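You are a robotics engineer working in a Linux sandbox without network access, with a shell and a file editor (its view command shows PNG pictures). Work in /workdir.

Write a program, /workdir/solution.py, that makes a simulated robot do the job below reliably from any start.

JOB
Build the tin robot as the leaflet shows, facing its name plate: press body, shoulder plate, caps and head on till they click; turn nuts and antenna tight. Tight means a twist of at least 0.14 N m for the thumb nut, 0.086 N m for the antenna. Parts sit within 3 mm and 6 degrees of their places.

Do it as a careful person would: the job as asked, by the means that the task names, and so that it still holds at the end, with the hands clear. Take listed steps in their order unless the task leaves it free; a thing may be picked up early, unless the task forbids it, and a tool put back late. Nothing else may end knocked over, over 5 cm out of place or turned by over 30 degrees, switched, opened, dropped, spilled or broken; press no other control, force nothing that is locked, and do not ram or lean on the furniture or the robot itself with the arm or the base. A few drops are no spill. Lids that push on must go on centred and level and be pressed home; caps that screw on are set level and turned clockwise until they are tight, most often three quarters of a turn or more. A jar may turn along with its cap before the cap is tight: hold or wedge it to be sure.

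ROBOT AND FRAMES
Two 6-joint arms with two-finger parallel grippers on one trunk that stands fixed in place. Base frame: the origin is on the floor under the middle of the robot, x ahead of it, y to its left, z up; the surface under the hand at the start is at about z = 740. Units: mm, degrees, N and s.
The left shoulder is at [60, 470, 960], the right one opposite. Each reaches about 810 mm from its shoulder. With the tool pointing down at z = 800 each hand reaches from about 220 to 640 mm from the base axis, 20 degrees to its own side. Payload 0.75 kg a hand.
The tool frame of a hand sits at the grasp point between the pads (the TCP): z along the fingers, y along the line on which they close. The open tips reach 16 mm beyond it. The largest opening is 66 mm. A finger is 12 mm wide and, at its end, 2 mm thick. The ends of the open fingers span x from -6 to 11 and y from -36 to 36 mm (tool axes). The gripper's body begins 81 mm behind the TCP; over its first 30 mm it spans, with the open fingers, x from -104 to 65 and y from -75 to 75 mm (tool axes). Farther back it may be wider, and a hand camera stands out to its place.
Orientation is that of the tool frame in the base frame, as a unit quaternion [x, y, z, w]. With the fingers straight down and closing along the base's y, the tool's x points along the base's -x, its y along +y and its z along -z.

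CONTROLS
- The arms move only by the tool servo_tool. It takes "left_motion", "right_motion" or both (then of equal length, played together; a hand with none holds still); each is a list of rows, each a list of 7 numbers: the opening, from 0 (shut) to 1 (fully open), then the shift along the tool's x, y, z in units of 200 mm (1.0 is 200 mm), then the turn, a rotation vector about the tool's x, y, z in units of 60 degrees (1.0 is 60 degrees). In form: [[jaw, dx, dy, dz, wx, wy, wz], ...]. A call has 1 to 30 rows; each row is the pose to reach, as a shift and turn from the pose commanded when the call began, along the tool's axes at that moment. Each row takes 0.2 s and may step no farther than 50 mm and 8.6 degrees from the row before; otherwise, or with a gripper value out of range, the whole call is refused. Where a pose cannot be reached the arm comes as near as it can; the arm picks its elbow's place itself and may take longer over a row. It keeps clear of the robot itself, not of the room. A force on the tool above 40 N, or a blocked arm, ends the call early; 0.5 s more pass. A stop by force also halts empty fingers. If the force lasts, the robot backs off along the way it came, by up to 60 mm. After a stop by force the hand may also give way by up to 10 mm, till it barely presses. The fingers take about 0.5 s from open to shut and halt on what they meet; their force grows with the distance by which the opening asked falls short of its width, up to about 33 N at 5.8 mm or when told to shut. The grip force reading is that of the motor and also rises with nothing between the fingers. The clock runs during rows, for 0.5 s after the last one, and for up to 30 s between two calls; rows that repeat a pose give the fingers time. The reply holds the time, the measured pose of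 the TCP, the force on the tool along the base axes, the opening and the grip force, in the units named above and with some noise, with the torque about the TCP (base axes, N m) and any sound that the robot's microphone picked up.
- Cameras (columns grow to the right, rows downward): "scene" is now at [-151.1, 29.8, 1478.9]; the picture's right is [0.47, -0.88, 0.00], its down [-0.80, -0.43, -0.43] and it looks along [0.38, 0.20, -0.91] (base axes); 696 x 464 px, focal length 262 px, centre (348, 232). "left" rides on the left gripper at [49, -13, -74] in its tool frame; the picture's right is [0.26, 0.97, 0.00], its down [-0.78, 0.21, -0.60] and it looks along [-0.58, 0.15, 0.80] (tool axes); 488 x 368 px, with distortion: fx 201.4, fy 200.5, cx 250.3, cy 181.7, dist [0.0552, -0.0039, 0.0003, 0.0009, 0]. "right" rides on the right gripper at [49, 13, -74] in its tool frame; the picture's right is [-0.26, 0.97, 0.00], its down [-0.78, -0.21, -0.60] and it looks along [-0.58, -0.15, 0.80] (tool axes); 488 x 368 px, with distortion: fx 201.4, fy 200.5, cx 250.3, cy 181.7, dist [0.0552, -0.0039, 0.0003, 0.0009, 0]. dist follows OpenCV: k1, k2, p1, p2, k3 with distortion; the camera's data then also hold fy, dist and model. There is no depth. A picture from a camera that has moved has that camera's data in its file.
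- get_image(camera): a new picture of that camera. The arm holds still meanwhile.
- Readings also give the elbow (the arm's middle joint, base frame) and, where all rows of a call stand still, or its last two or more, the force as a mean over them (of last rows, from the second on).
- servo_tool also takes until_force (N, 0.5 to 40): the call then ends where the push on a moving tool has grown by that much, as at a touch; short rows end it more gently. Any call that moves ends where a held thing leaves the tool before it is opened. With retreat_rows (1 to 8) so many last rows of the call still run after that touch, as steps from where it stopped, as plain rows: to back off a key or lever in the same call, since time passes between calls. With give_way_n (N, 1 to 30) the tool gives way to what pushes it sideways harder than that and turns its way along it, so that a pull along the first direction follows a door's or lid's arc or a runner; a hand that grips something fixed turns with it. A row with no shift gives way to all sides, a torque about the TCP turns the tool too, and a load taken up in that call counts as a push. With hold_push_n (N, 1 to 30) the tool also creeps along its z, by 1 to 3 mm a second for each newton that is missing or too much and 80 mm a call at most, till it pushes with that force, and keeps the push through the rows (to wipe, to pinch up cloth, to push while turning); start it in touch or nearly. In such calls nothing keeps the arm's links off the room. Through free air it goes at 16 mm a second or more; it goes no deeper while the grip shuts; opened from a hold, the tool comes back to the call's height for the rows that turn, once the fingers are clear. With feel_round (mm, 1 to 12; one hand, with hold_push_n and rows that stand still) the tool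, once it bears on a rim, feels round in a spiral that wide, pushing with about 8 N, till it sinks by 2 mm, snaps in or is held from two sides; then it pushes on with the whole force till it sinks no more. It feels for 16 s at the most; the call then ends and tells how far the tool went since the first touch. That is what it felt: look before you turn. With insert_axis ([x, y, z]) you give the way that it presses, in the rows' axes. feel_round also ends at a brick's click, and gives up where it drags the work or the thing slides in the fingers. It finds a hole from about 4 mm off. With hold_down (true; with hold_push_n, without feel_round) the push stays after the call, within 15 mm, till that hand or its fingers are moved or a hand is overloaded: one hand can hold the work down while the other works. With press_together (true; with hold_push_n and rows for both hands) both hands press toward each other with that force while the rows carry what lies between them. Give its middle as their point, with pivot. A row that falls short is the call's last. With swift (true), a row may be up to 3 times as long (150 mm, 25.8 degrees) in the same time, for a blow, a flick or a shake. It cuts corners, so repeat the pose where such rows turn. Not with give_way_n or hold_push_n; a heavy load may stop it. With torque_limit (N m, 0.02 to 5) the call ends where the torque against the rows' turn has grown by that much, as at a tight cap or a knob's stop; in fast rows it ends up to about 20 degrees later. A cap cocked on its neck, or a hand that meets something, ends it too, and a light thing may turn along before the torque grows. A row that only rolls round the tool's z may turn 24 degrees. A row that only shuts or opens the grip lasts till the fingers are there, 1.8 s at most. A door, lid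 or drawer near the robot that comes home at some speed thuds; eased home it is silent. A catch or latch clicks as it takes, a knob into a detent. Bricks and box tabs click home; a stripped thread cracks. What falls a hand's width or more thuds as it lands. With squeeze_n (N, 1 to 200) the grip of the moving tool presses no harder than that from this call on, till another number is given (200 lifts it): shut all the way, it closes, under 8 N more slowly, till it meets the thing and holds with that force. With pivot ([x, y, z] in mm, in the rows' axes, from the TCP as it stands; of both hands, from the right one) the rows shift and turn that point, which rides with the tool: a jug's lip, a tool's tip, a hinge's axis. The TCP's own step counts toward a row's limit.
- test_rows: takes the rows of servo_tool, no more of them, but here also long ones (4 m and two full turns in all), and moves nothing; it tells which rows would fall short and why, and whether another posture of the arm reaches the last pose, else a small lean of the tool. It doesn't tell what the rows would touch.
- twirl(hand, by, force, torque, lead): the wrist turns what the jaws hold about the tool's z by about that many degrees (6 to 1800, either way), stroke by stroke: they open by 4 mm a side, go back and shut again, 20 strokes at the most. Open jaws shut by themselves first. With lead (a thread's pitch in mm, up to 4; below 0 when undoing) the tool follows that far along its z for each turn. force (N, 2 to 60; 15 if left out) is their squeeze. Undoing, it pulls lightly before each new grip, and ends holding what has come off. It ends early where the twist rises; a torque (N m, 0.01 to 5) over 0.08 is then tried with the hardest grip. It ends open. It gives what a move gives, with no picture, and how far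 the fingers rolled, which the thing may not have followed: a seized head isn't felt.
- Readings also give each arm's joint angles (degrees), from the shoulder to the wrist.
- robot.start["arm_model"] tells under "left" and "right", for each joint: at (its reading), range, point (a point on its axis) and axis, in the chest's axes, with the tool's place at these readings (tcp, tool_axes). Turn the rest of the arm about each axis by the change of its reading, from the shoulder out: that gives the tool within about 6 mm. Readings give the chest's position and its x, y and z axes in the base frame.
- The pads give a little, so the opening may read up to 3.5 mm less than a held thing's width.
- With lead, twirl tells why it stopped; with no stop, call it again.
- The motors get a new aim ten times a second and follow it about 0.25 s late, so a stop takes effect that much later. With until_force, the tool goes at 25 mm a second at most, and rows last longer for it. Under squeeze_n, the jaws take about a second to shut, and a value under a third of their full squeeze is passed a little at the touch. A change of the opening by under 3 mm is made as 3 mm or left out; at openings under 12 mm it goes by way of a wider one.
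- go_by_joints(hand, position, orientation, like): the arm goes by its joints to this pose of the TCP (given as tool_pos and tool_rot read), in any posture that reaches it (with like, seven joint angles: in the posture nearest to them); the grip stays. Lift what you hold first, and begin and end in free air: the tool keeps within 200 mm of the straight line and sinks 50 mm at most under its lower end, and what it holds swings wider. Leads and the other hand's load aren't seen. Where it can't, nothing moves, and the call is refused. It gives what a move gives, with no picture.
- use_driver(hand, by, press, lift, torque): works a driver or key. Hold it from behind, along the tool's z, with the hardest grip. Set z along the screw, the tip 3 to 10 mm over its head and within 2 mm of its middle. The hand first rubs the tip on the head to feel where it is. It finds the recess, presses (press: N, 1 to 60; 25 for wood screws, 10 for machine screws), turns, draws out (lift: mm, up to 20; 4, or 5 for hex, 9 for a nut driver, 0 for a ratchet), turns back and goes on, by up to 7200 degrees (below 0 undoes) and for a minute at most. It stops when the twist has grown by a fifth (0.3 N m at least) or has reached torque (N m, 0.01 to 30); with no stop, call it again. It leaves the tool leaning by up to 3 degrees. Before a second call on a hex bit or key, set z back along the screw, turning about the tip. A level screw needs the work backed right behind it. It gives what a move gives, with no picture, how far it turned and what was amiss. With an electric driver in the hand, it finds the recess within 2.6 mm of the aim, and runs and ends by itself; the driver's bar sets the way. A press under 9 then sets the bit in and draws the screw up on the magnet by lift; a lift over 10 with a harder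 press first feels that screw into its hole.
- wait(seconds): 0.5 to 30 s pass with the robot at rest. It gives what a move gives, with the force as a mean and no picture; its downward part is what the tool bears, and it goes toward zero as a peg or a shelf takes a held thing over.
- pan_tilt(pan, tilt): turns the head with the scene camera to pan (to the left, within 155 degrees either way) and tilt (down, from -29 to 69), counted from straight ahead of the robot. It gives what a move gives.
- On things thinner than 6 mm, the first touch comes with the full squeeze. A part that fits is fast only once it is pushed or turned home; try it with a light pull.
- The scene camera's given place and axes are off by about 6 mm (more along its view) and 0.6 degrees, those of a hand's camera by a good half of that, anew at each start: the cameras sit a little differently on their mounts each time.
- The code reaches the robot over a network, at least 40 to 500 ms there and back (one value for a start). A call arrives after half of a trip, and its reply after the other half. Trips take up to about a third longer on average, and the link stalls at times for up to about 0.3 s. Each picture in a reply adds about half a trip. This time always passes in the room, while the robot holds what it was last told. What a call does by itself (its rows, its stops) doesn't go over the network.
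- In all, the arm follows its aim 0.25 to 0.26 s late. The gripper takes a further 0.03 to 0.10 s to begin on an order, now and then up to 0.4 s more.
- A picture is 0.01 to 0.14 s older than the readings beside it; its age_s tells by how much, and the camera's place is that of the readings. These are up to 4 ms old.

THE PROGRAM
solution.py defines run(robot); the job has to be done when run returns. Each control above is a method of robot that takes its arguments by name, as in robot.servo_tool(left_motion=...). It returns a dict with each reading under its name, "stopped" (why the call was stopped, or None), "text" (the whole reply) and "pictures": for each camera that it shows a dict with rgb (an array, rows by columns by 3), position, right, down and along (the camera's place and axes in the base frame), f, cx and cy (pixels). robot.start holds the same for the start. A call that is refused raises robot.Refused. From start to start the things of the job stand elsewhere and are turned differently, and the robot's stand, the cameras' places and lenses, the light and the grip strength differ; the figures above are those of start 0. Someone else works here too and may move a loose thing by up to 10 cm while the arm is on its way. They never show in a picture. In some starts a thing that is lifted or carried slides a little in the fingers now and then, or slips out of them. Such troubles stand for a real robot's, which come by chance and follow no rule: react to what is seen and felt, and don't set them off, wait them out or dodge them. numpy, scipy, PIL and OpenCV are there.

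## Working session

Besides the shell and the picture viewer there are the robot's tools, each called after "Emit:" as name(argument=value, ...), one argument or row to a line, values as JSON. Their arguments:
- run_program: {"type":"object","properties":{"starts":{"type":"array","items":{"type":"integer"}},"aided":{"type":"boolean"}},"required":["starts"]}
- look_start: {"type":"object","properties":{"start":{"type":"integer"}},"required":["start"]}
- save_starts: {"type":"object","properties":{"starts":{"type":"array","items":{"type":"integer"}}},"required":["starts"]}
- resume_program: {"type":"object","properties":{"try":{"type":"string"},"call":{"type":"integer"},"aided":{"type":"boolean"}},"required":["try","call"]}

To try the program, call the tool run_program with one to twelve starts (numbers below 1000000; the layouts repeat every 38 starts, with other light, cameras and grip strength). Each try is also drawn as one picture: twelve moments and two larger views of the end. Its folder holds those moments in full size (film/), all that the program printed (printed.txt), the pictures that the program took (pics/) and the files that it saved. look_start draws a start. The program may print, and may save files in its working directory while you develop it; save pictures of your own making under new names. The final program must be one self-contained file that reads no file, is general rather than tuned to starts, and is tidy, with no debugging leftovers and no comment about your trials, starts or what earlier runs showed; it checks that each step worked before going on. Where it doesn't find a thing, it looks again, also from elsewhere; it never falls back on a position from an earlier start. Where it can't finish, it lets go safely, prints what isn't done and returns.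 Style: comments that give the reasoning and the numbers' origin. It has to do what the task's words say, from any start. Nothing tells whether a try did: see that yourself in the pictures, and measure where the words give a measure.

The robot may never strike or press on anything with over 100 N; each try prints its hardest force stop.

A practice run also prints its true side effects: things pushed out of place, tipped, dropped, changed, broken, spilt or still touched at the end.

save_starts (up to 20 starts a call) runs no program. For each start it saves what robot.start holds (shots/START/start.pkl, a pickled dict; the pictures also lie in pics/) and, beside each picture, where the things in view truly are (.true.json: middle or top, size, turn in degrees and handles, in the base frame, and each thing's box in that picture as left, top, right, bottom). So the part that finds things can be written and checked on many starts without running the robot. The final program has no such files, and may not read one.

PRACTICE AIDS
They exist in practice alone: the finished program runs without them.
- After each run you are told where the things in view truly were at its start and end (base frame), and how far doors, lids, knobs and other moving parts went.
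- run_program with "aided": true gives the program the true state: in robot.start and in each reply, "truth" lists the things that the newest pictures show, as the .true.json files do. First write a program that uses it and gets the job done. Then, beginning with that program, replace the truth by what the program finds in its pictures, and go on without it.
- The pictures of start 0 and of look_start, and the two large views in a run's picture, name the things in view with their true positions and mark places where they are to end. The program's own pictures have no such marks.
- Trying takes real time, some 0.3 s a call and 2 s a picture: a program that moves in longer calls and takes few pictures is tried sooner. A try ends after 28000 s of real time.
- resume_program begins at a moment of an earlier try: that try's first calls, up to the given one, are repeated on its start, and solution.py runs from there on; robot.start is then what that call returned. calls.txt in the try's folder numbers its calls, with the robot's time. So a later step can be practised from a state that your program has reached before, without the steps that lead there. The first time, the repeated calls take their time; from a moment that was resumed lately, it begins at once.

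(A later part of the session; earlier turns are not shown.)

```bash
cd /workdir && cat src/a_geom.py src/b_parts.py
```

```text
import math
from contextlib import suppress
from copy import copy
from functools import cache, cached_property
from itertools import islice, product

import cv2
import numpy as np
from scipy import ndimage
from scipy.spatial import ConvexHull
from scipy.spatial.distance import cdist
from scipy.spatial.transform import Rotation

# ---------------------------------------------------------------------------
# Poses: 4 x 4 matrices in mm; angles in degrees unless a name says otherwise.
# ---------------------------------------------------------------------------

X, Y, Z = np.eye(3)
RAD = math.pi / 180


def unit(v):
    return np.asarray(v, float) / (np.linalg.norm(v) + 1e-12)


def wrap(angle):
    return (angle + 180) % 360 - 180


def shift(x=0.0, y=0.0, z=0.0):
    T = np.eye(4)
    T[:3, 3] = x, y, z
    return T


def turn(axis, angle):
    T = np.eye(4)
    T[:3, :3] = cv2.Rodrigues(unit(axis) * (angle * RAD))[0]
    return T


def pose(position, axes):
    T = np.eye(4)
    T[:3, :3] = axes[:3, :3]
    T[:3, 3] = position
    return T


def inv(T):
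    return pose(-T[:3, :3].T @ T[:3, 3], T[:3, :3].T)


def apply(T, points):
    return np.asarray(points, float) @ T[:3, :3].T + T[:3, 3]


def from_step(d):
    """The pose for six numbers: a shift in mm and a rotation vector in degrees."""
    return pose(d[:3], cv2.Rodrigues(np.asarray(d[3:], float) * RAD)[0])


def to_step(T):
    return np.r_[T[:3, 3], Rotation.from_matrix(T[:3, :3]).as_rotvec(degrees=True)]


def adjoint(T):
    """Carries a small step from the frame T into the frame that T is given in."""
    R = T[:3, :3]
    A = np.zeros((6, 6))
    A[:3, :3] = A[3:, 3:] = R
    A[:3, 3:] = np.cross(T[:3, 3], R.T).T * RAD
    return A


def blend(A, B, t):
    return A @ from_step(t * to_step(inv(A) @ B))


def heading(v):
    return math.degrees(math.atan2(v[1], v[0]))


def angle_between(a, b):
    return math.degrees(math.acos(np.clip(unit(a) @ unit(b), -1, 1)))


# ---------------------------------------------------------------------------
# Shapes: a part is a union of convex solids, with flat marks on their faces.
# ---------------------------------------------------------------------------

def circle(r, n=24):
    a = (np.arange(n) + 0.5) * 2 * math.pi / n
    # The polygon is a little larger than the circle, so that their mean widths agree.
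    return np.c_[np.cos(a), np.sin(a)] * r * (math.pi / n) / math.sin(math.pi / n)


def rect(w, d, r=0.0):
    signs = [(1, 1), (-1, 1), (-1, -1), (1, -1)]
    if r <= 0:
        return np.array(signs) * [w / 2, d / 2]
    return np.array([[sx * (w / 2 - r) + r * math.cos(a), sy * (d / 2 - r) + r * math.sin(a)]
                     for k, (sx, sy) in enumerate(signs) for a in (k * 90 + np.array([0, 30, 60, 90])) * RAD])


class Solid:
    """A convex solid, lofted through level outlines [(z, points), ...] from the bottom up.

    `outline` and `crease` tell how much its outline and its inner edges count in a fit."""

    def __init__(self, levels, colour, at=np.eye(4), crease=0.5, outline=1.0, hides=True):
        self.colour, self.hides = colour, hides
        V = apply(at, np.concatenate([np.c_[p, np.full(len(p), z)] for z, p in levels]))
        m, n = len(levels), len(levels[0][1])
        faces = [[i * n + k, i * n + (k + 1) % n, (i + 1) * n + (k + 1) % n, (i + 1) * n + k]
                 for i in range(m - 1) for k in range(n)]
        faces += [list(range(n))[::-1], list(range((m - 1) * n, m * n))]
        normals = np.array([unit(np.cross(V[f], V[f[1:] + f[:1]]).sum(0)) for f in faces])
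        normals *= np.sign(np.linalg.det(at))
        self.vertices, self.faces = V, faces
        self.planes = np.c_[normals, -(V @ normals.T).max(0)]
        sides = {}
        for j, f in enumerate(faces):
            for a, b in zip(f, f[1:] + f[:1]):
                sides.setdefault((min(a, b), max(a, b)), []).append(j)
        self.ends = V[np.array(list(sides))]
        self.sides = self.planes[np.array(list(sides.values()))]
        sharp = (self.sides[:, 0, :3] * self.sides[:, 1, :3]).sum(1) < math.cos(50 * RAD)
        self.weights = np.c_[np.full(len(sharp), outline), crease * sharp]


class Mark:
    """A hole or a printed figure on a face: a convex outline in the x-y plane of `at`, seen from +z.

    With weight 0 it only counts where areas of colour are compared."""

    def __init__(self, points, colour, at, weight=1.0):
        self.colour, self.film = colour, Solid([(-0.3, points), (0.3, points)], colour, at)
        self.vertices = apply(at, np.c_[points, np.zeros(len(points))])
        self.ends = np.stack([self.vertices, np.roll(self.vertices, -1, 0)], 1)
        # Its plane is put 15 mm out, so that it only counts when it is not seen at a grazing angle.
        self.sides = np.tile(np.r_[at[:3, 2], -at[:3, 2] @ at[:3, 3] - 15], (len(points), 2, 1))
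        self.weights = np.tile([0, weight], (len(points), 1))


def box(w, d, z0, z1, colour, x=0.0, y=0.0, corner=0.0, **kw):
    outline = rect(w, d, corner) + [x, y]
    return Solid([(z0, outline), (z1, outline)], colour, **kw)


def lathe(profile, colour, x=0.0, y=0.0, n=24, **kw):
    return Solid([(z, circle(r, n) + [x, y]) for z, r in profile], colour, **kw)


def rod(diameter, z0, z1, colour, x=0.0, y=0.0, **kw):
    return lathe([(z0, diameter / 2), (z1, diameter / 2)], colour, x, y, **kw)


def ball(diameter, z, colour, **kw):
    a = np.array([-75, -45, -15, 15, 45, 75]) * RAD
    return lathe(list(zip(z + 0.51 * diameter * np.sin(a), 0.51 * diameter * np.cos(a))), colour, n=12, **kw)


class Shape:
    def __init__(self, *items):
        self.solids = [s for s in items if isinstance(s, Solid) and s.hides]
        self.films = [s.film for s in items if isinstance(s, Mark)]
        self.vertices = np.concatenate([s.vertices for s in items])
        self.low, self.high = self.vertices.min(0), self.vertices.max(0)
        self.centre = (self.low + self.high) / 2
        self.radius = np.linalg.norm(self.vertices - self.centre, axis=1).max()
        self.planes = np.concatenate([s.planes for s in self.solids])
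        self.first_planes = np.cumsum([0] + [len(s.planes) for s in self.solids[:-1]])
        self.solid_colours = np.array([s.colour for s in self.solids])
        self.ends, self.sides, self.weights = (np.concatenate([getattr(s, k) for s in items])
                                               for k in ('ends', 'sides', 'weights'))
        each = [len(s.ends) for s in items]
        self.middles = np.repeat([s.vertices.mean(0) for s in items], each, axis=0)
        self.colours = np.repeat([s.colour for s in items], each)
        self.printed = np.repeat([isinstance(s, Mark) for s in items], each)

    @cached_property
    def painted(self):
        """The shape with its marks as thin solids, so that rays see them."""
        return Shape(*self.solids, *self.films)

    @cached_property
    def balls(self):
        """Balls of 5 mm radius that fill the shape roughly, for when it is carried."""
        spans = [np.linspace(a + 4, b - 4, int((b - a) / 11) + 1) if b - a > 11 else [(a + b) / 2]
                 for a, b in zip(self.low, self.high)]
        grid = np.stack(np.meshgrid(*spans), -1).reshape(-1, 3)
        grid = grid[self.gaps(grid, np.zeros(len(grid))) < 4]
        return np.c_[grid, np.full(len(grid), 5.0)]

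    def gaps(self, points, radii):
        """How far each ball is from the shape at the least; 30 stands for more."""
        gaps = np.full(len(points), 30.0)
        outside = np.linalg.norm(np.maximum(np.maximum(self.low - points, points - self.high), 0), axis=1)
        near = np.flatnonzero(outside - radii < 30)
        if len(near):
            heights = points[near] @ self.planes[:, :3].T + self.planes[:, 3]
            nearest = np.maximum.reduceat(heights, self.first_planes, axis=1).min(1)
            gaps[near] = np.minimum(np.where(outside[near] > 0, np.maximum(nearest, outside[near]), nearest) - radii[near], 30)
        return gaps

    def edge_weights(self, eye):
        facing = self.sides @ np.r_[eye, 1] > 0
        return self.weights[:, 0] * (facing[:, 0] != facing[:, 1]) + self.weights[:, 1] * facing.all(1)

    def cast(self, eye, rays, margin=0.0):
        """For unit rays from the eye: the distance to the first solid (inf if none) and its colour."""
        depth, colour = np.full(len(rays), np.inf), np.zeros(len(rays), int)
        to_centre = self.centre - eye
        near = np.flatnonzero(to_centre @ to_centre - (rays @ to_centre) ** 2 < (self.radius + abs(margin)) ** 2)
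        if len(near):
            rate = rays[near] @ self.planes[:, :3].T
            rate[np.abs(rate) < 1e-9] = 1e-9
            t = (margin - self.planes @ np.r_[eye, 1]) / rate
            enter = np.maximum.reduceat(np.where(rate < 0, t, 0), self.first_planes, axis=1)
            leave = np.minimum.reduceat(np.where(rate > 0, t, np.inf), self.first_planes, axis=1)
            enter[enter >= leave] = np.inf
            depth[near], colour[near] = enter.min(1), self.solid_colours[enter.argmin(1)]
        return depth, colour


# ---------------------------------------------------------------------------
# The parts, as measured in close pictures. Each frame has its origin in the
# middle of the part's bottom, z up, the robot's front toward -y and its key
# side toward +x. Outlines are up to 0.8 mm under size, as the edges are bevelled.
# ---------------------------------------------------------------------------

TABLE, RED, BLUE, YELLOW, ORANGE, BLACK, STEEL, CREAM, WOOD, HOLE, FINGER = range(11)
BRASS = YELLOW      # The cameras can not tell the two apart.
TABLE_Z = 740.0
PIXEL_CENTRE = 0.5
EDGE_NOISE = 1.0
SWELL, SLIDE = 0.4, 0.15
FOUND = 0.4
FRONT, REAR, RIGHT, LEFT, UNDER = turn(X, 90), turn(X, -90), turn(Y, 90), turn(Y, -90), turn(X, 180)
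BOTH = (-1, 1)


def hole(diameter, x, y, z, weight=1.0):
    return Mark(circle(diameter / 2, 16), HOLE, shift(x, y, z), weight)


def wall(w, d, z0, z1, x, y):
    return box(w, d, z0, z1, BLUE, x, y, crease=0, outline=0)


def claw():
    a = np.array([-50, -20, 20, 60, 90, 120, 160, 200, 230]) * RAD
    outline = np.c_[np.cos(a), np.sin(a)] * 13.8 + [0, -65.4]
    return Solid([(5, outline), (11, outline)], RED, crease=0, outline=0.3)


def dome(radius, z0, z1):
    a = np.array([0, 20, 40, 60, 80]) * RAD
    return [(0, radius)] + list(zip(z0 + (z1 - z0) * np.sin(a), radius * np.cos(a)))


def finger(side):
    """A finger with its pad at y = 0, in the tool's axes: a wedge, the bulge of its hinge, and its root."""
    mirror = np.diag([1.0, side, 1, 1])

    def section(x0, x1, y0, y1):
        return np.array([[x1, y1], [x0, y1], [x0, y0], [x1, y0]])

    root = section(-23, 24, 7.3, 25.8)
    return Shape(Solid([(-55, section(-26, 23, 6.8, 31)), (16.2, section(-1.3, 8.6, 0, 1.8))], FINGER, mirror, crease=0),
                 rod(19, 12, 25.8, FINGER, at=mirror @ shift(18, 0, -49.5) @ REAR, n=20, crease=0),
                 Solid([(-85, root), (-55, root)], FINGER, mirror, crease=0, outline=0))


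FINGERS = {side: finger(side) for side in BOTH}
PALM = Shape(box(74, 150, -115, -81, FINGER), box(70, 50, -140, -81, FINGER, x=-69), box(70, 70, -220, -115, FINGER),
             box(30, 50, -100, -68, FINGER, x=50))
# The robot's own deck in the base frame, as far as test_rows reports it.
DECK = Shape(box(600, 1200, 0, 837, BLACK, x=-121))
# The leaflet leans back by 30 degrees from its foot line, which lies along y; its prop is behind it.
LEAFLET = Shape(Solid([(0, rect(230, 440) + [110, 0]), (270, rect(8, 440) + [154, 0])], CREAM))
SHAPES = {
    'stand': Shape(box(129.1, 99.2, 2.5, 14.7, BLACK, corner=2, crease=0.3),
                   *[rod(5.6, 15, 100, STEEL, s * 22, 6, n=12) for s in BOTH],
                   *[rod(4.5, 15, 24, STEEL, s * 22, -18, n=12, outline=0.5) for s in BOTH]),
    'foot': Shape(box(31.4, 56.4, 0.6, 16, RED, corner=4.7), hole(7, 0, 11.6, 16), Mark(circle(3.5, 16), HOLE, shift(0, 11.6, 0.6) @ UNDER),
                  *[Mark(rect(22, 3), STEEL, shift(0, y, 16.3)) for y in (-9, -15, -21)]),
    'leg': Shape(rod(24, 0.5, 46, STEEL, crease=1), hole(6.7, 0, 0, 46), Mark(circle(3.35, 16), HOLE, shift(0, 0, 0.5) @ UNDER)),
    'hip': Shape(box(80, 56, 0, 4.3, YELLOW, corner=1), box(69, 45.1, 4.3, 11, YELLOW),
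                 *[Mark(circle(3.35, 16), HOLE, shift(s * 22) @ face) for s in BOTH for face in (shift(0, 0, 11), UNDER)]),
    'nut': Shape(rod(19.4, 0.4, 14, BRASS), hole(6.5, 0, 0, 14), Mark(circle(3.25, 16), HOLE, shift(0, 0, 0.4) @ UNDER)),
    'body': Shape(box(80, 56, 0, 72, BLUE, corner=3, hides=False), wall(74, 50, 26, 45.4, 0, 0), wall(74, 8.5, 45, 65, 0, -20.4),
                  *[wall(78, 3.8, 0, 72, 0, s * 26) for s in BOTH], *[wall(3.8, 54, 0, 72, s * 38, 0) for s in BOTH],
                  Mark(rect(12.6, 12.6), BRASS, shift(40, 3.8, 47.5) @ RIGHT), Mark(rect(12, 12), BLACK, shift(40.2, 3.8, 47.5) @ RIGHT, 0),
                  Mark(rect(40, 13), STEEL, shift(0, -28, 13.5) @ FRONT, 0), Mark(rect(44, 27), HOLE, shift(0, -28, 46.5) @ FRONT, 0),
                  Mark(rect(72.2, 48.4), BLUE, shift(0, 0, 72), 0.5), Mark(rect(72.2, 48.4), BLUE, UNDER, 0.5)),
    'motor': Shape(box(35.2, 25.3, 0.2, 34, BRASS), Mark(np.array([[2, -6], [14.2, 0], [2, 6]]), RED, shift(0, 0, 34)),
                   Mark(rect(5.7, 5.7), HOLE, shift(17.7, 0, 18.5) @ RIGHT),
                   Mark(circle(10), STEEL, shift(-6.2, -12.8, 18.8) @ FRONT, 0), Mark(circle(5.8), RED, shift(9.3, -12.8, 11) @ FRONT, 0)),
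    'key': Shape(box(25.4, 36, -1.9, 1.9, STEEL, corner=9.4, at=FRONT), box(42, 3.6, -1.8, 1.8, STEEL, x=-33.7)),
    'panel': Shape(box(55.8, 3.8, 0, 35.2, CREAM),
                   *[Mark(rect(6.4, 6.4), colour, shift(x, -2, 8.8) @ FRONT)
                     for x, colour in ((-13.3, RED), (-4.4, YELLOW), (13.3, BLUE))]),
    'rack': Shape(box(149.8, 44, 0, 14, WOOD, corner=1), box(7.5, 13.6, 14, 26.6, WOOD, 12.2, crease=0.2, outline=0.3)),
    'shoulder': Shape(box(124, 56, 6.2, 11.8, RED, corner=5), box(72, 48, 0, 6.2, RED, outline=0.3, crease=0),
                      *[box(8, 8, 11.8, 27.6, STEEL, s * 52) for s in BOTH],
                      *[rod(5.2, 27.6, 35.4, STEEL, s * 52, n=12) for s in BOTH],
                      rod(18.5, 11.8, 21.1, STEEL), box(11.8, 11.8, 21.1, 32.8, STEEL)),
    'arm': Shape(box(20.8, 22.7, 0, 15.8, BLUE, corner=2.8), Mark(rect(8.9, 8.9), HOLE, shift(0, 0, 15.8)),
                 rod(14.3, 11.4, 54, STEEL, at=shift(0, 0, 8) @ FRONT, n=12, outline=0.4, crease=0), claw()),
    'cap': Shape(lathe(dome(10.5, 8.4, 15.8), YELLOW, crease=0), Mark(circle(3, 16), HOLE, UNDER, 0.5)),
    'ring': Shape(rod(29.8, 0.6, 10, BLACK), Mark(circle(10), BLACK, shift(0, 0, 10)), hole(19, 0, 0, 10.2, 0)),
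    'head': Shape(box(47.8, 41.6, 0, 37, BLUE, corner=4.5), rod(5.3, 37, 54.8, STEEL, n=12),
                  *[rod(13.1, 23.9, 26.9, RED, at=shift(0, 0, 20.3) @ side, n=16) for side in (LEFT, RIGHT)],
                  *[Mark(circle(5.5, 12), YELLOW, shift(s * 11, -20.8, 24) @ FRONT, 0) for s in BOTH],
                  Mark(rect(28, 7), HOLE, shift(0, -20.8, 8.5) @ FRONT, 0), Mark(rect(12.6, 12.6), HOLE, UNDER, 0.5)),
    'crown': Shape(lathe([(0, 15.7), (8.4, 15.7), (10, 13.8)], ORANGE), hole(6.1, 0, 0, 10), Mark(circle(3.05, 16), HOLE, UNDER)),
    'antenna': Shape(rod(17.4, 0.3, 13.6, STEEL), rod(2.8, 13.6, 38, STEEL, n=8, crease=0), ball(9.4, 41, RED),
                     Mark(circle(3.3, 16), HOLE, UNDER)),
}

TWINS = ('foot', 'leg', 'nut', 'arm', 'cap')
RACKED = {'key': (55, 0, 23), 'panel': (-39.5, 0, 4)}       # Where these two stand in the rack's slot.
# After how many degrees about its z a part looks the same again; ROUND parts are tried in steps of 15.
ROUND = 15
REPEAT = {'stand': 360, 'leg': ROUND, 'nut': ROUND, 'cap': ROUND, 'ring': ROUND, 'crown': ROUND, 'antenna': ROUND,
          'hip': 180, 'shoulder': 180}
ENDS_ALIKE = ('leg', 'nut', 'ring')
SWINGING = ('head', 'arm')      # Their square holes leave them some 5 degrees of play each way.
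# The directions of each part that can be upward as it lies on the table, first the one in which such a kit is
# laid out. The antenna's ball sinks by 8 degrees; the head can also lie aslant on its rod's tip, and the key
# can stand on its wing's rim and its shaft's tip, as an arm can on its claw's rim.
RESTS = {'stand': [Z], 'rack': [Z], 'foot': [Z, -Z, X, -X], 'leg': [Z, Y], 'hip': [Z, -Z], 'nut': [Z, Y],
         'body': [Y, Z, -Y, -Z, X, -X], 'motor': [Z, Y, -Y, X, -X, -Z], 'panel': [-Y, Y, Z],
         'shoulder': [Z], 'arm': [Z, -Z] + [unit((s, -0.044, 0)) for s in BOTH],
         'cap': [Z, Y, -Z], 'ring': [Z, Y], 'crown': [Z, -Z, Y],
         'head': [Y, -Y, Z, X, -X] + [unit(up) for s in BOTH for up in ((0, s, -1.02), (s, 0, -1.19))],
         'antenna': [turn(X, -8)[:3, 1], Z], 'key': [Y, turn(Y, 19)[:3, 2]]}


def resting(shape, up):
    """The pose of a shape on the table, with its direction `up` upward and its middle over the origin."""
    R = turn(np.cross(up, Z) if abs(up[2]) < 0.9999 else X, angle_between(up, Z))
    # The outlines of standing parts begin just above their bottoms, where the edges are bevelled.
    bottom = 0 if up[2] > 0.999 and shape.low[2] >= 0 else apply(R, shape.vertices)[:, 2].min()
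    return shift(*-apply(R, shape.centre)[:2], TABLE_Z - bottom) @ R


def settled(shape, P):
    """Where a part comes to rest when it is let go at P: one that leans a little rocks upright."""
    up = P[2, :3]
    if not 0.9 < up[2] < 0.9999 or shape.low[2] < -1:
        return P
    R = turn(np.cross(P[:3, 2], Z), angle_between(up, Z)) @ P
    return pose([*P[:2, 3], TABLE_Z], R)
```

```bash
cd /workdir && cat src/g_find.py
```

```text
# ---------------------------------------------------------------------------
# Finding the parts: the scene camera shows where something lies, and a hand's camera what it is.
# ---------------------------------------------------------------------------

def grown(mask, by):
    return cv2.dilate(mask.astype(np.uint8), cv2.getStructuringElement(cv2.MORPH_ELLIPSE, (2 * by + 1,) * 2)) > 0


def opened(mask, size):
    """The mask without what is thinner than `size` pixels."""
    return ndimage.grey_opening(mask, size)


def islands(mask):
    """The mask's connected pieces, the largest first, each as an array of pixels (column, row)."""
    labels, count = ndimage.label(mask, np.ones((3, 3)))
    return sorted((np.argwhere(labels == k + 1)[:, ::-1] for k in range(count)), key=len, reverse=True)


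def posed(family, P):
    return [(P @ T, shape) for T, shape in family]


class View:
    """A picture with its camera's pose C, for comparing whole areas of colour."""

    def __init__(self, picture, C):
        self.picture, self.C, self.gains = picture, C, {}
        self.grid = np.dstack(np.meshgrid(np.arange(picture.width), np.arange(picture.height)))
        self.rays = (picture.rays(self.grid) @ C[:3, :3].T).reshape(picture.height, picture.width, 3)
        # A hole or a small black thing takes on the hue round it, but it is darker than any shadow.
        light = picture.tint[..., 2]
        self.pit = ramp(ndimage.grey_closing(light, 13) - light, 0.3, 0.7)
        self.bare = ramp(np.hypot(*np.moveaxis(picture.tint[..., :2], 2, 0)), 0.16, 0.07) * ramp(light, -1.3, -0.9) * (1 - self.pit)
        self.green = self.bare > 0.4

    def ground(self, uv, height=0.0):
        """Where the pixels lie on a level this far above the table."""
        rays = self.picture.rays(uv) @ self.C[:3, :3].T
        return self.C[:3, 3] + rays * (TABLE_Z + height - self.C[2, 3]) / np.minimum(rays[:, 2:], -0.05)

    def pixels(self, points):
        return self.picture.project(apply(inv(self.C), points))

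    def paint(self, bodies, window=np.s_[:, :], margin=0.0):
        """The colours that these posed shapes would show in a window of the picture; -1 where there is none."""
        rays = self.rays[window].reshape(-1, 3)
        depth, colours = (TABLE_Z - 10 - self.C[2, 3]) / np.minimum(rays[:, 2], -1e-6), np.full(len(rays), -1)
        for T, shape in bodies:
            d, c = (shape if margin else shape.painted).cast(apply(inv(T), self.C[:3, 3]), rays @ T[:3, :3], margin)
            colours[d < depth] = c[d < depth]
            depth = np.minimum(depth, d)
        return colours.reshape(self.rays[window].shape[:2])

    def window(self, bodies, samples=999):
        """The part of the picture that holds the shapes, thinned out to about so many samples a side."""
        uv = self.pixels(np.concatenate([apply(T, shape.vertices) for T, shape in bodies]))
        low, high = (np.clip(c, 0, [self.picture.width, self.picture.height]).astype(int) for c in (uv.min(0) - 1, uv.max(0) + 2))
        step = 1 + (high - low).max() // samples
        return np.s_[low[1]:high[1]:step, low[0]:high[0]:step]

    def gain(self, colour):
        """What a pixel says for a shape that has this colour there: 1.3 if it has it too, -1 if it is bare table."""
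        if colour not in self.gains:
            like = self.picture.likeness
            if colour == HOLE:
                # A hole shows its dark wall or the table, but not the bright paint round it.
                gain = 0.3 + np.maximum(1 - np.max([like(c) for c in (RED, BLUE, YELLOW, ORANGE)], axis=0), self.pit)
            elif colour == BLACK:
                gain = 0.3 + np.maximum(like(colour), self.pit) - 1.3 * self.bare
            else:
                # Steel mirrors the table, so the table's colour says less against it.
                gain = 0.3 + like(colour) * (1 - self.pit) - (0.7 if colour == STEEL else 1.3) * self.bare
            self.gains[colour] = gain.astype(np.float32)
        return self.gains[colour]


class Draft:
    """One answer to what a blob is: a part with its riders, at the pose P."""

    def __init__(self, part, family, rest, P):
        self.part, self.family, self.rest, self.P = part, family, rest, P

    def settle(self, view, blob):
        """Slides the draft to where it explains the most. Returns False if its size or main colour rules it out."""
        # The first pass only centres it, since its size in the picture changes with its place.
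        for nudges in ([0], np.linspace(-0.4, 0.4, 9)):
            bodies = posed(self.family, self.P)
            window = view.window(bodies, 3 * len(nudges) + 10)
            colours, area = view.paint(bodies, window), window[0].step ** 2
            uv, colours = view.grid[window][colours >= 0], colours[colours >= 0]
            main = np.bincount(np.r_[colours, TABLE]).argmax()
            # Of a steel part, the blob may hold no more than the face that doesn't mirror the table.
            if not (0.35 < len(uv) * area / len(blob) < (5 if main == STEEL else 2.8)
                    and view.picture.likeness(main)[blob[:, 1], blob[:, 0]].mean() > 0.12):
                return False
            shifts = blob.mean(0) - uv.mean(0) + np.array(list(product(nudges, nudges))) * math.sqrt(len(uv) * area)
            gains = area * sum(sample(view.gain(c), uv[colours == c][:, None] + shifts).sum(0) for c in np.unique(colours))
            self.gain = gains.max()
            self.move(view, view.pixels(apply(self.P, self.part.shape.centre)) + shifts[gains.argmax()], self.P)
        return True

    def move(self, view, uv, P):
        """Lays the draft on the table with its middle at a pixel, turned as P is."""
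        M = P @ inv(self.rest)
        spot = view.ground(uv, apply(self.rest, self.part.shape.centre)[2] - TABLE_Z)[0]
        self.P = shift(*spot[:2]) @ turn(Z, heading([M[0, 0] + M[1, 1], M[1, 0] - M[0, 1]])) @ self.rest

    def sharpen(self, view, fingers):
        """Fits the draft's edges, with some freedom off the table for a camera that isn't calibrated yet."""
        middle = shift(*apply(self.P, self.part.shape.centre))
        guess = Guess(middle)
        sightings = [Sighting(view.picture, shape, [inv(view.C), guess, inv(middle) @ T]) for T, shape in posed(self.family, self.P)]
        Belief((guess, [4, 4, 5, 2, 2, 9])).fit(sightings + fingers, (8, 4, 2))
        self.support = max(s.support for s in sightings)
        self.show(view, guess.value @ inv(middle) @ self.P)

    def show(self, view, fitted):
        """Paints the draft at the pose that was fitted, and sums up what the picture says for it."""
        self.fitted, bodies = fitted, posed(self.family, fitted)
        self.move(view, view.pixels(apply(fitted, self.part.shape.centre)), fitted)
        window = view.window(bodies)
        self.colours = np.full(view.green.shape, -1)
        self.colours[window] = view.paint(bodies, window)
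        self.gain = sum(view.gain(c)[self.colours == c].sum() for c in np.unique(self.colours) if c >= 0)
        self.quality = self.gain / 1.3 / max((self.colours >= 0).sum(), 1)
        return self

    def reversed(self, view):
        """The draft turned end for end within the same outline, so that only its marks can tell the two apart."""
        middle = self.part.shape.centre
        fitted = self.fitted @ shift(*middle) @ turn(self.rest[2, :3], 180) @ shift(*-middle)
        return Draft(self.part, self.family, self.rest, None).show(view, fitted)

    def same(self, other):
        if other.rest is not self.rest:
            return False
        repeat = REPEAT.get(self.part.kind, 360) if abs(self.rest[2, 2]) > 0.9 else 180 if self.part.kind in ENDS_ALIKE else 360
        return abs(wrap(heading((self.P @ inv(other.P))[:3, 0]) * 360 / repeat)) * repeat / 360 < 20

    def lead_over(self, other, view):
        """How many pixels speak for this draft against the other, leaving out slivers along the edges."""
        differ = opened(self.colours != other.colours, 2)
        own, rival = self.colours[differ], other.colours[differ]
        # Brightness counts for a third, as it changes with the shade.
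        mine, theirs, seen = (tint * [1, 1, 0.3] for tint in (TINTS[own], TINTS[rival], view.picture.tint[differ]))
        votes = ((2 * seen - mine - theirs) * (mine - theirs)).sum(1) / (((mine - theirs) ** 2).sum(1) + 1e-6)
        holes = (own == HOLE) * 1 - (rival == HOLE)
        return np.where(holes, holes * (2 * view.pit[differ] - 1), np.clip(votes, -1, 1)).sum()


class Finder(Scene):
    # Till the parts are found, the hands stay above the tallest of them, the stand's rods.
    UNKNOWN = (shift(500, 0, TABLE_Z), Shape(box(1000, 2000, 0, 100, BLACK)))
    SURE = 12       # A wrong draft leads by a few pixels at the most.
    sought = ()     # The parts that the last search did not find.
    puzzles = ()    # The places at which it saw something that it could not make out.
    scene_error = np.eye(4)     # The scene camera's true pose in the frame of its given one.

    def family(self, root):
        return [(inv(root.T) @ part.T, part.shape) for part in self.kit if part.root is root]

    def missing(self):
        return [part for part in self.kit if part.host is None and not part.guess]

    def identify(self, view, blob, fingers):
        """The draft that explains the blob best, with its lead over the next best; None if there is none."""
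        ways = {(part.kind, *(up.round(1) + 0)): (part, up) for part in self.kit if part.host is None for up in part.ups}
        drafts = []
        for part, up in ways.values():
            family, rest = self.family(part), resting(part.shape, up)
            for yaw in range(0, REPEAT.get(part.kind, 360) if abs(up[2]) > 0.9 else 360, 15):
                draft = Draft(part, family, rest, None)
                draft.move(view, blob.mean(0), turn(Z, yaw) @ rest)
                if draft.settle(view, blob):
                    drafts.append(draft)
                elif yaw == 0:
                    break
        best = []
        for draft in sorted(drafts, key=lambda draft: -draft.gain):
            if (sum(other.rest is draft.rest for other in best) < 4 and len(best) < 12 + 3 * len(draft.part.ups)
                    and draft.gain > 0.4 * max([other.gain for other in best] + [0]) and not any(map(draft.same, best))):
                best.append(draft)
        for draft in best:
            draft.sharpen(view, fingers)
        best = sorted((draft for draft in best if draft.support > 0.45), key=lambda draft: -draft.gain)
        best[1:1] = [draft.reversed(view) for draft in best[:1]]
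        best = [draft for k, draft in enumerate(best) if not any(map(draft.same, best[:k]))]
        for draft in best:
            draft.lead = min((draft.lead_over(other, view) for other in best if other is not draft), default=99)
        note_drafts(view, blob, best)
        return max(best, key=lambda draft: draft.lead, default=None)

    def beyond_table(self, points):
        return (points[..., :2] @ self.table[:, :2].T + self.table[:, 2]).max(-1)

    def scan(self, arm, point, hunches):
        """Finds what the arm's last picture shows besides the known parts.

        A thing that is partly hidden, or that could as well be another, waits for a better view. If there
        is such a thing near the point, its place is returned, and what it seems to be is added to `hunches`."""
        picture, C = arm.picture, arm.T @ arm.mount.value
        known = sorted((part for part in self.parts if not isinstance(part.root.host, Arm)
                        and 0 < apply(inv(C), part.centre)[2] < 330
                        and picture.inside(picture.project(apply(inv(C), part.centre)))), key=lambda part: -part.shape.radius)
        if known:
            found = self.fit([arm], known, (8, 4, 2), 20)
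            for part in known:
                if part.host is None and not part.built and part not in self.hidden:
                    if part.doubted and found[part] < FOUND:
                        note('  phantom', part.kind, part.centre)
                        self.forget(part)
                    part.doubted = found[part] < FOUND + 0.15 * part.doubted
            known = [part for part in known if part.root.guess and (found[part] > FOUND or part in self.hidden or part.built)]
        view, fingers = View(picture, arm.T @ arm.mount.value), self.fingers(arm, arm)
        hiding = [(view.C @ follow(s.chain)[0], s.shape) for s in fingers]
        blocked = grown(view.paint(hiding, margin=1.0) >= 0, 3) | ~picture.inside(view.grid, 2)
        # The leaflet's place is known only roughly, so its outline is taken from the picture: a wide area without green.
        behind = (view.paint(self.fixtures[:2], margin=15.0) >= 0) & grown(opened(~opened(view.green, 5), 35), 3)
        behind |= self.beyond_table(view.ground(view.grid)).reshape(blocked.shape) > 60
        rest = ~view.green & ~blocked & ~behind & (view.paint([(part.T, part.shape) for part in known], margin=3.0) < 0)
        tried = []

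        def blobs(mask):
            for blob in islands(opened(mask, 2)):
                spot = view.ground(blob.mean(0), 12)[0]
                # The smallest part covers 200 square millimetres, and steel may show only by half.
                if (len(blob) > 30 and len(blob) * (apply(inv(view.C), spot)[2] / picture.f[0]) ** 2 > 100
                        and np.linalg.norm(spot - view.C[:3, 3]) < 330 and self.beyond_table(spot) < 10):
                    yield blob, spot, np.linalg.norm(view.ground(blob, 12) - point, axis=1).min() < 35

        # Things that overlap in the picture are told apart by their colours.
        for colour in (None, BLUE, RED, YELLOW, WOOD, BLACK, None):
            for blob, spot, wanted in blobs(rest if colour is None else rest & (picture.likeness(colour) > 0.5)):
                if not self.missing() or any(np.linalg.norm(spot - other) < 8 for other in tried):
                    continue
                tried.append(spot)
                draft = self.identify(view, blob, fingers)
                # A piece of a large part can look like a small one, so a small one has to be seen whole.
                if (not draft or draft.lead <= self.SURE and not wanted
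                        or not picture.inside(view.pixels(apply(draft.fitted, draft.part.shape.vertices))).all()
                        or grown(blocked, 1)[draft.colours >= 0].mean() > 0.2 * (draft.part.shape.radius > 45)):
                    continue
                part = self.adopt(arm, draft, known)
                if part and draft.lead > self.SURE:
                    known += [member for member in self.kit if member.root is part]
                    rest &= ~grown(draft.colours >= 0, 3)
                    note('  found', part.kind, part.centre, part.T[2, :3], heading(part.T[:3, 0]))
                elif part:
                    hunches.append((draft.lead, part, part.T))
                    self.forget(part)
        return next((spot for _, spot, wanted in blobs(rest) if wanted and self.missing()), None)

    def adopt(self, arm, draft, seen):
        """Takes the draft for a known part of its kind that should be near there, or else for a missing one."""
        kin = [part for part in self.kit if part.kind == draft.part.kind and part.host is None and part not in seen]
        spot = apply(draft.P, draft.part.shape.centre)
        kin = [part for part in kin if part.guess and np.linalg.norm(part.centre - spot) < 45] + [part for part in kin if not part.guess]
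        if not kin:
            return None
        part, saved = kin[0], self.belief.save()
        before, ups = dict(vars(part)), draft.part.ups
        self.lay(part, draft.P, 25, 10)
        part.ups = ups      # A later view may still overrule this one.
        family = [member for member in self.kit if member.root is part]
        if part.kind in ('stand', 'rack'):
            draft.lead = self.way_round(arm, part, family)
        # The right shape has some 70 to 85 % of its edges in the picture, a wrong one up to 55 %.
        if self.fit([arm], family, (4, 2))[part] > 0.6:
            part.doubted = not part.built
            return part
        self.belief.restore(saved)
        vars(part).update(before)
        return None

    def way_round(self, arm, part, family):
        """The stand's plate and the rack's block are alike end for end, and steel takes on the colours round it.

        So the edges decide which way they face. Returns by how much; a wrong way wins by 6 points at the most."""
        start, ways, scores = self.belief.save(), [part.links, part.links + [turn(Z, 180)]], []
        for part.links in ways:
            sightings = self.sightings(arm, family)
            self.belief.fit(sightings, (4, 2))
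            scores.append(sum((2 * s.support - 1) * s.seen for s in sightings))
            self.belief.restore(start)
        part.links = ways[np.argmax(scores)]
        note('  way round', part.kind, *scores)
        return np.ptp(scores)

    def viewpoint(self, arm, point, yaws, pitches):
        facing = heading(point - arm.linkage.shoulder)
        for yaw, pitch, distance in product(yaws, pitches, (225, 255, 290)):
            T = self.aimed(arm, point, downward(point, facing + yaw, pitch), distance, (0, -0.4))
            q, line_of_sight = arm.posture(T), np.linspace(point, (T @ arm.mount.value)[:3, 3], 12)[3:]
            if (q is not None and DECK.gaps(line_of_sight, np.full(9, 10.0)).min() > 0
                    and self.gaps(arm, arm.balls(q, Arm.FULL), self.obstacles(), ()).min() > 15):
                return q
        return None

    def inspect(self, point, aside=False):
        """Looks at a point from above, then from round about, till it is clear what lies there."""
        arms = sorted((arm for arm in self.arms if not arm.held),
                      key=lambda arm: np.linalg.norm(point - arm.linkage.shoulder) + 120 * self.parked(arm))
        hunches, aslant, views = [], (30, 20, 10, 0, 40), 0
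        angles = [((0, 25, -25), (0, 12, 25, 40, -15, -30)), ((60, 40), aslant), ((-60, -40), aslant),
                  ((0, 15, -15), aslant), ((130, 100), aslant), ((-130, -100), aslant)]
        for arm, (yaws, pitches) in product(arms, angles[aside:]):
            q = self.viewpoint(arm, point, yaws, pitches) if views < 6 else None
            if q is not None:
                self.park(arm.other)
                self.travel(arm, q, Arm.FULL)
                arm.shoot()
                note_view(self, arm, point)
                point, views = self.scan(arm, point, hunches), views + 1
                if point is None:
                    return
        self.puzzles = [*self.puzzles, point]
        for _, part, T in sorted(hunches, key=lambda hunch: -hunch[0])[:1]:
            if not part.guess:
                note('  hunch', part.kind, T[:3, 3])
                self.lay(part, T, 6, 4)
                part.ups = RESTS[part.kind]

    def overview(self):
        """A picture of the whole table, with the pixels that the arms cover."""
        picture = Picture(self.robot.get_image(camera='scene')['pictures']['scene'])
        view = View(picture, picture.read @ self.scene_error)
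        view.arms = np.zeros_like(view.green)
        for *centre, radius in np.concatenate([arm.balls() for arm in self.arms]):
            way = centre - view.C[:3, 3]
            view.arms |= view.rays @ unit(way) > math.cos((radius + 25) / np.linalg.norm(way))
        return view

    def map_table(self, view):
        """The table is the hull of the largest green area, and the leaflet the largest white area on it."""
        top = cv2.convexHull(islands(opened(view.green, 3))[0].astype(np.int32))
        self.table = ConvexHull(view.ground(top)[:, :2]).equations
        tint = view.picture.tint
        white = (tint[..., 0] + tint[..., 1] > 0.15) & (np.abs(tint[..., 0] - tint[..., 1]) < 0.2) & (tint[..., 2] > 0.05)
        white &= cv2.fillConvexPoly(np.zeros(white.shape, np.uint8), top, 1) > 0
        sheet = islands(ndimage.binary_closing(white, np.ones((3, 3))))[0]
        foot = view.ground([(u, sheet[sheet[:, 0] == u, 1].max() + 0.5) for u in np.unique(sheet[:, 0])])
        # Parts in front of the leaflet notch its foot line, so the line that the most points lie on is taken.
        lines = [(a, unit(b - a)) for a, b in zip(foot, foot[len(foot) // 3:])]
        near = max((np.abs(np.cross(way, foot - a)[:, 2]) < 6 for a, way in lines), key=np.sum)
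        slope, offset = np.polyfit(foot[near, 1], foot[near, 0], 1)
        y = (foot[near, 1].min() + foot[near, 1].max()) / 2
        self.fixtures[1:] = [(shift(slope * y + offset, y, TABLE_Z) @ turn(Z, -heading([1, slope])), LEAFLET)]

    def calibrate(self, view):
        """The hands' cameras have placed the parts to some 2 mm, which tells where the scene camera truly is."""
        camera = Guess(view.C)
        Belief((camera, [6, 6, 10, 0.6, 0.6, 0.6])).fit(
            [Sighting(view.picture, part.shape, [Back(camera), part.T]) for part in self.parts], (9, 6, 3, 2))
        self.scene_error = inv(view.picture.read) @ camera.value
        note('scene', to_step(self.scene_error), self.fixtures[1][0][:2, 3])
        self.map_table(View(view.picture, camera.value))
        note('leaflet', self.fixtures[1][0][:2, 3])

    def gone(self, view, part):
        """Whether the scene picture shows bare table where the part should be, give or take 15 mm."""
        bodies = posed(self.family(part), part.T)
        window = view.window(bodies)
        own = view.paint(bodies, window) >= 0
        return own.any() and grown(opened(~view.green, 2), 4)[window][own].mean() < 0.4

    def leads(self, view):
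        """Points at which the scene picture shows something besides the known parts."""
        known = view.paint([body for body in self.obstacles() if body is not self.UNKNOWN], margin=9.0) >= 0
        inside = self.beyond_table(view.ground(view.grid)).reshape(known.shape) < -8
        blobs = islands(opened(~view.green & inside & ~known & ~view.arms, 2))
        return [view.ground(blob.mean(0), 12)[0] for blob in blobs if len(blob) > 7]

    def blind_spots(self, view):
        """Points round which the scene picture doesn't show all of the table, the most hidden first."""
        grid = np.array(list(product(range(220, 800, 95), range(-650, 800, 95), [TABLE_Z + 12])))
        round_about = (grid[:, None] + np.array(list(product(*[range(-45, 46, 15)] * 2, [-12])))).reshape(-1, 3)
        free = self.beyond_table(round_about) < 0
        for T, shape in self.obstacles():
            if shape is not self.UNKNOWN[1]:
                free &= shape.gaps(apply(inv(T), round_about + 5 * Z), np.zeros(len(free))) > 12
        hidden = (sample(~view.green * np.float32(1), view.pixels(round_about)) * free).reshape(len(grid), -1).mean(1)
        return [grid[k] for k in np.argsort(-hidden) if hidden[k] > 0.03]

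    def search(self, view, needed):
        """Follows up the scene picture till nothing is missing. A glint can make one part look like another,
        so each is seen twice. Only for `needed` parts does the search go on where the scene camera can't see."""
        visited, checked, self.puzzles = [self.left.T[:3, 3]], [], []

        def fresh(points, done):
            return [p for p in points if cdist([p], done or [Z]).min() > 20
                    and min(np.linalg.norm((p - arm.linkage.shoulder)[:2]) for arm in self.arms) < 800]

        while True:
            leads = fresh(self.leads(view), visited) if self.missing() else []
            doubted = fresh([part.centre for part in self.parts if part.doubted and part.host is None], checked)
            points = sorted(leads or doubted, key=lambda p: np.linalg.norm(p - visited[-1]))
            if not points and any(part in needed for part in self.missing()):
                whences = [np.r_[part.whence[:2], TABLE_Z + 12] for part in self.missing() if part in needed and part.whence.any()]
                points = fresh(whences + self.blind_spots(view), visited)
            if not points:
                return
            note('lead', points[0], len(leads), len(doubted), [part.kind for part in self.missing()][:4])
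            aside = bool(doubted and not leads)
            (checked if aside else visited).append(points[0])
            self.inspect(points[0], aside)

    def take_stock(self, needed):
        """Checks that the loose parts are still where they were, and looks for the missing ones."""
        if self.table is not None:
            view = self.overview()
            for part in self.parts:
                if part.host is None and self.gone(view, part):
                    note('gone', part.kind, part.centre)
                    self.forget(part)
        if not any(part in needed or part not in self.sought for part in self.missing()):
            return
        for arm in self.arms:
            self.park(arm)
        self.left.call('pan_tilt', pan=0, tilt=50)
        view, first = self.overview(), self.scene_error is Finder.scene_error
        if first:
            self.map_table(view)
        self.fixtures.append(self.UNKNOWN)
        try:
            self.search(view, needed)
            if any(part in needed for part in self.missing()):
                self.search(view, needed)
        finally:
            self.fixtures.pop()
        if first:
            self.calibrate(view)
        self.sought = self.missing()
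        for part in self.sought:
            self.lose(part)

    def seek(self, arm, part):
        """The part is not where it was thought to be; it may still be in the picture."""
        point, root = part.centre, part.root
        self.forget(root)
        self.scan(arm, point, [])
        if not root.guess:
            raise Trouble('the %s is not where it was' % root.kind)
```

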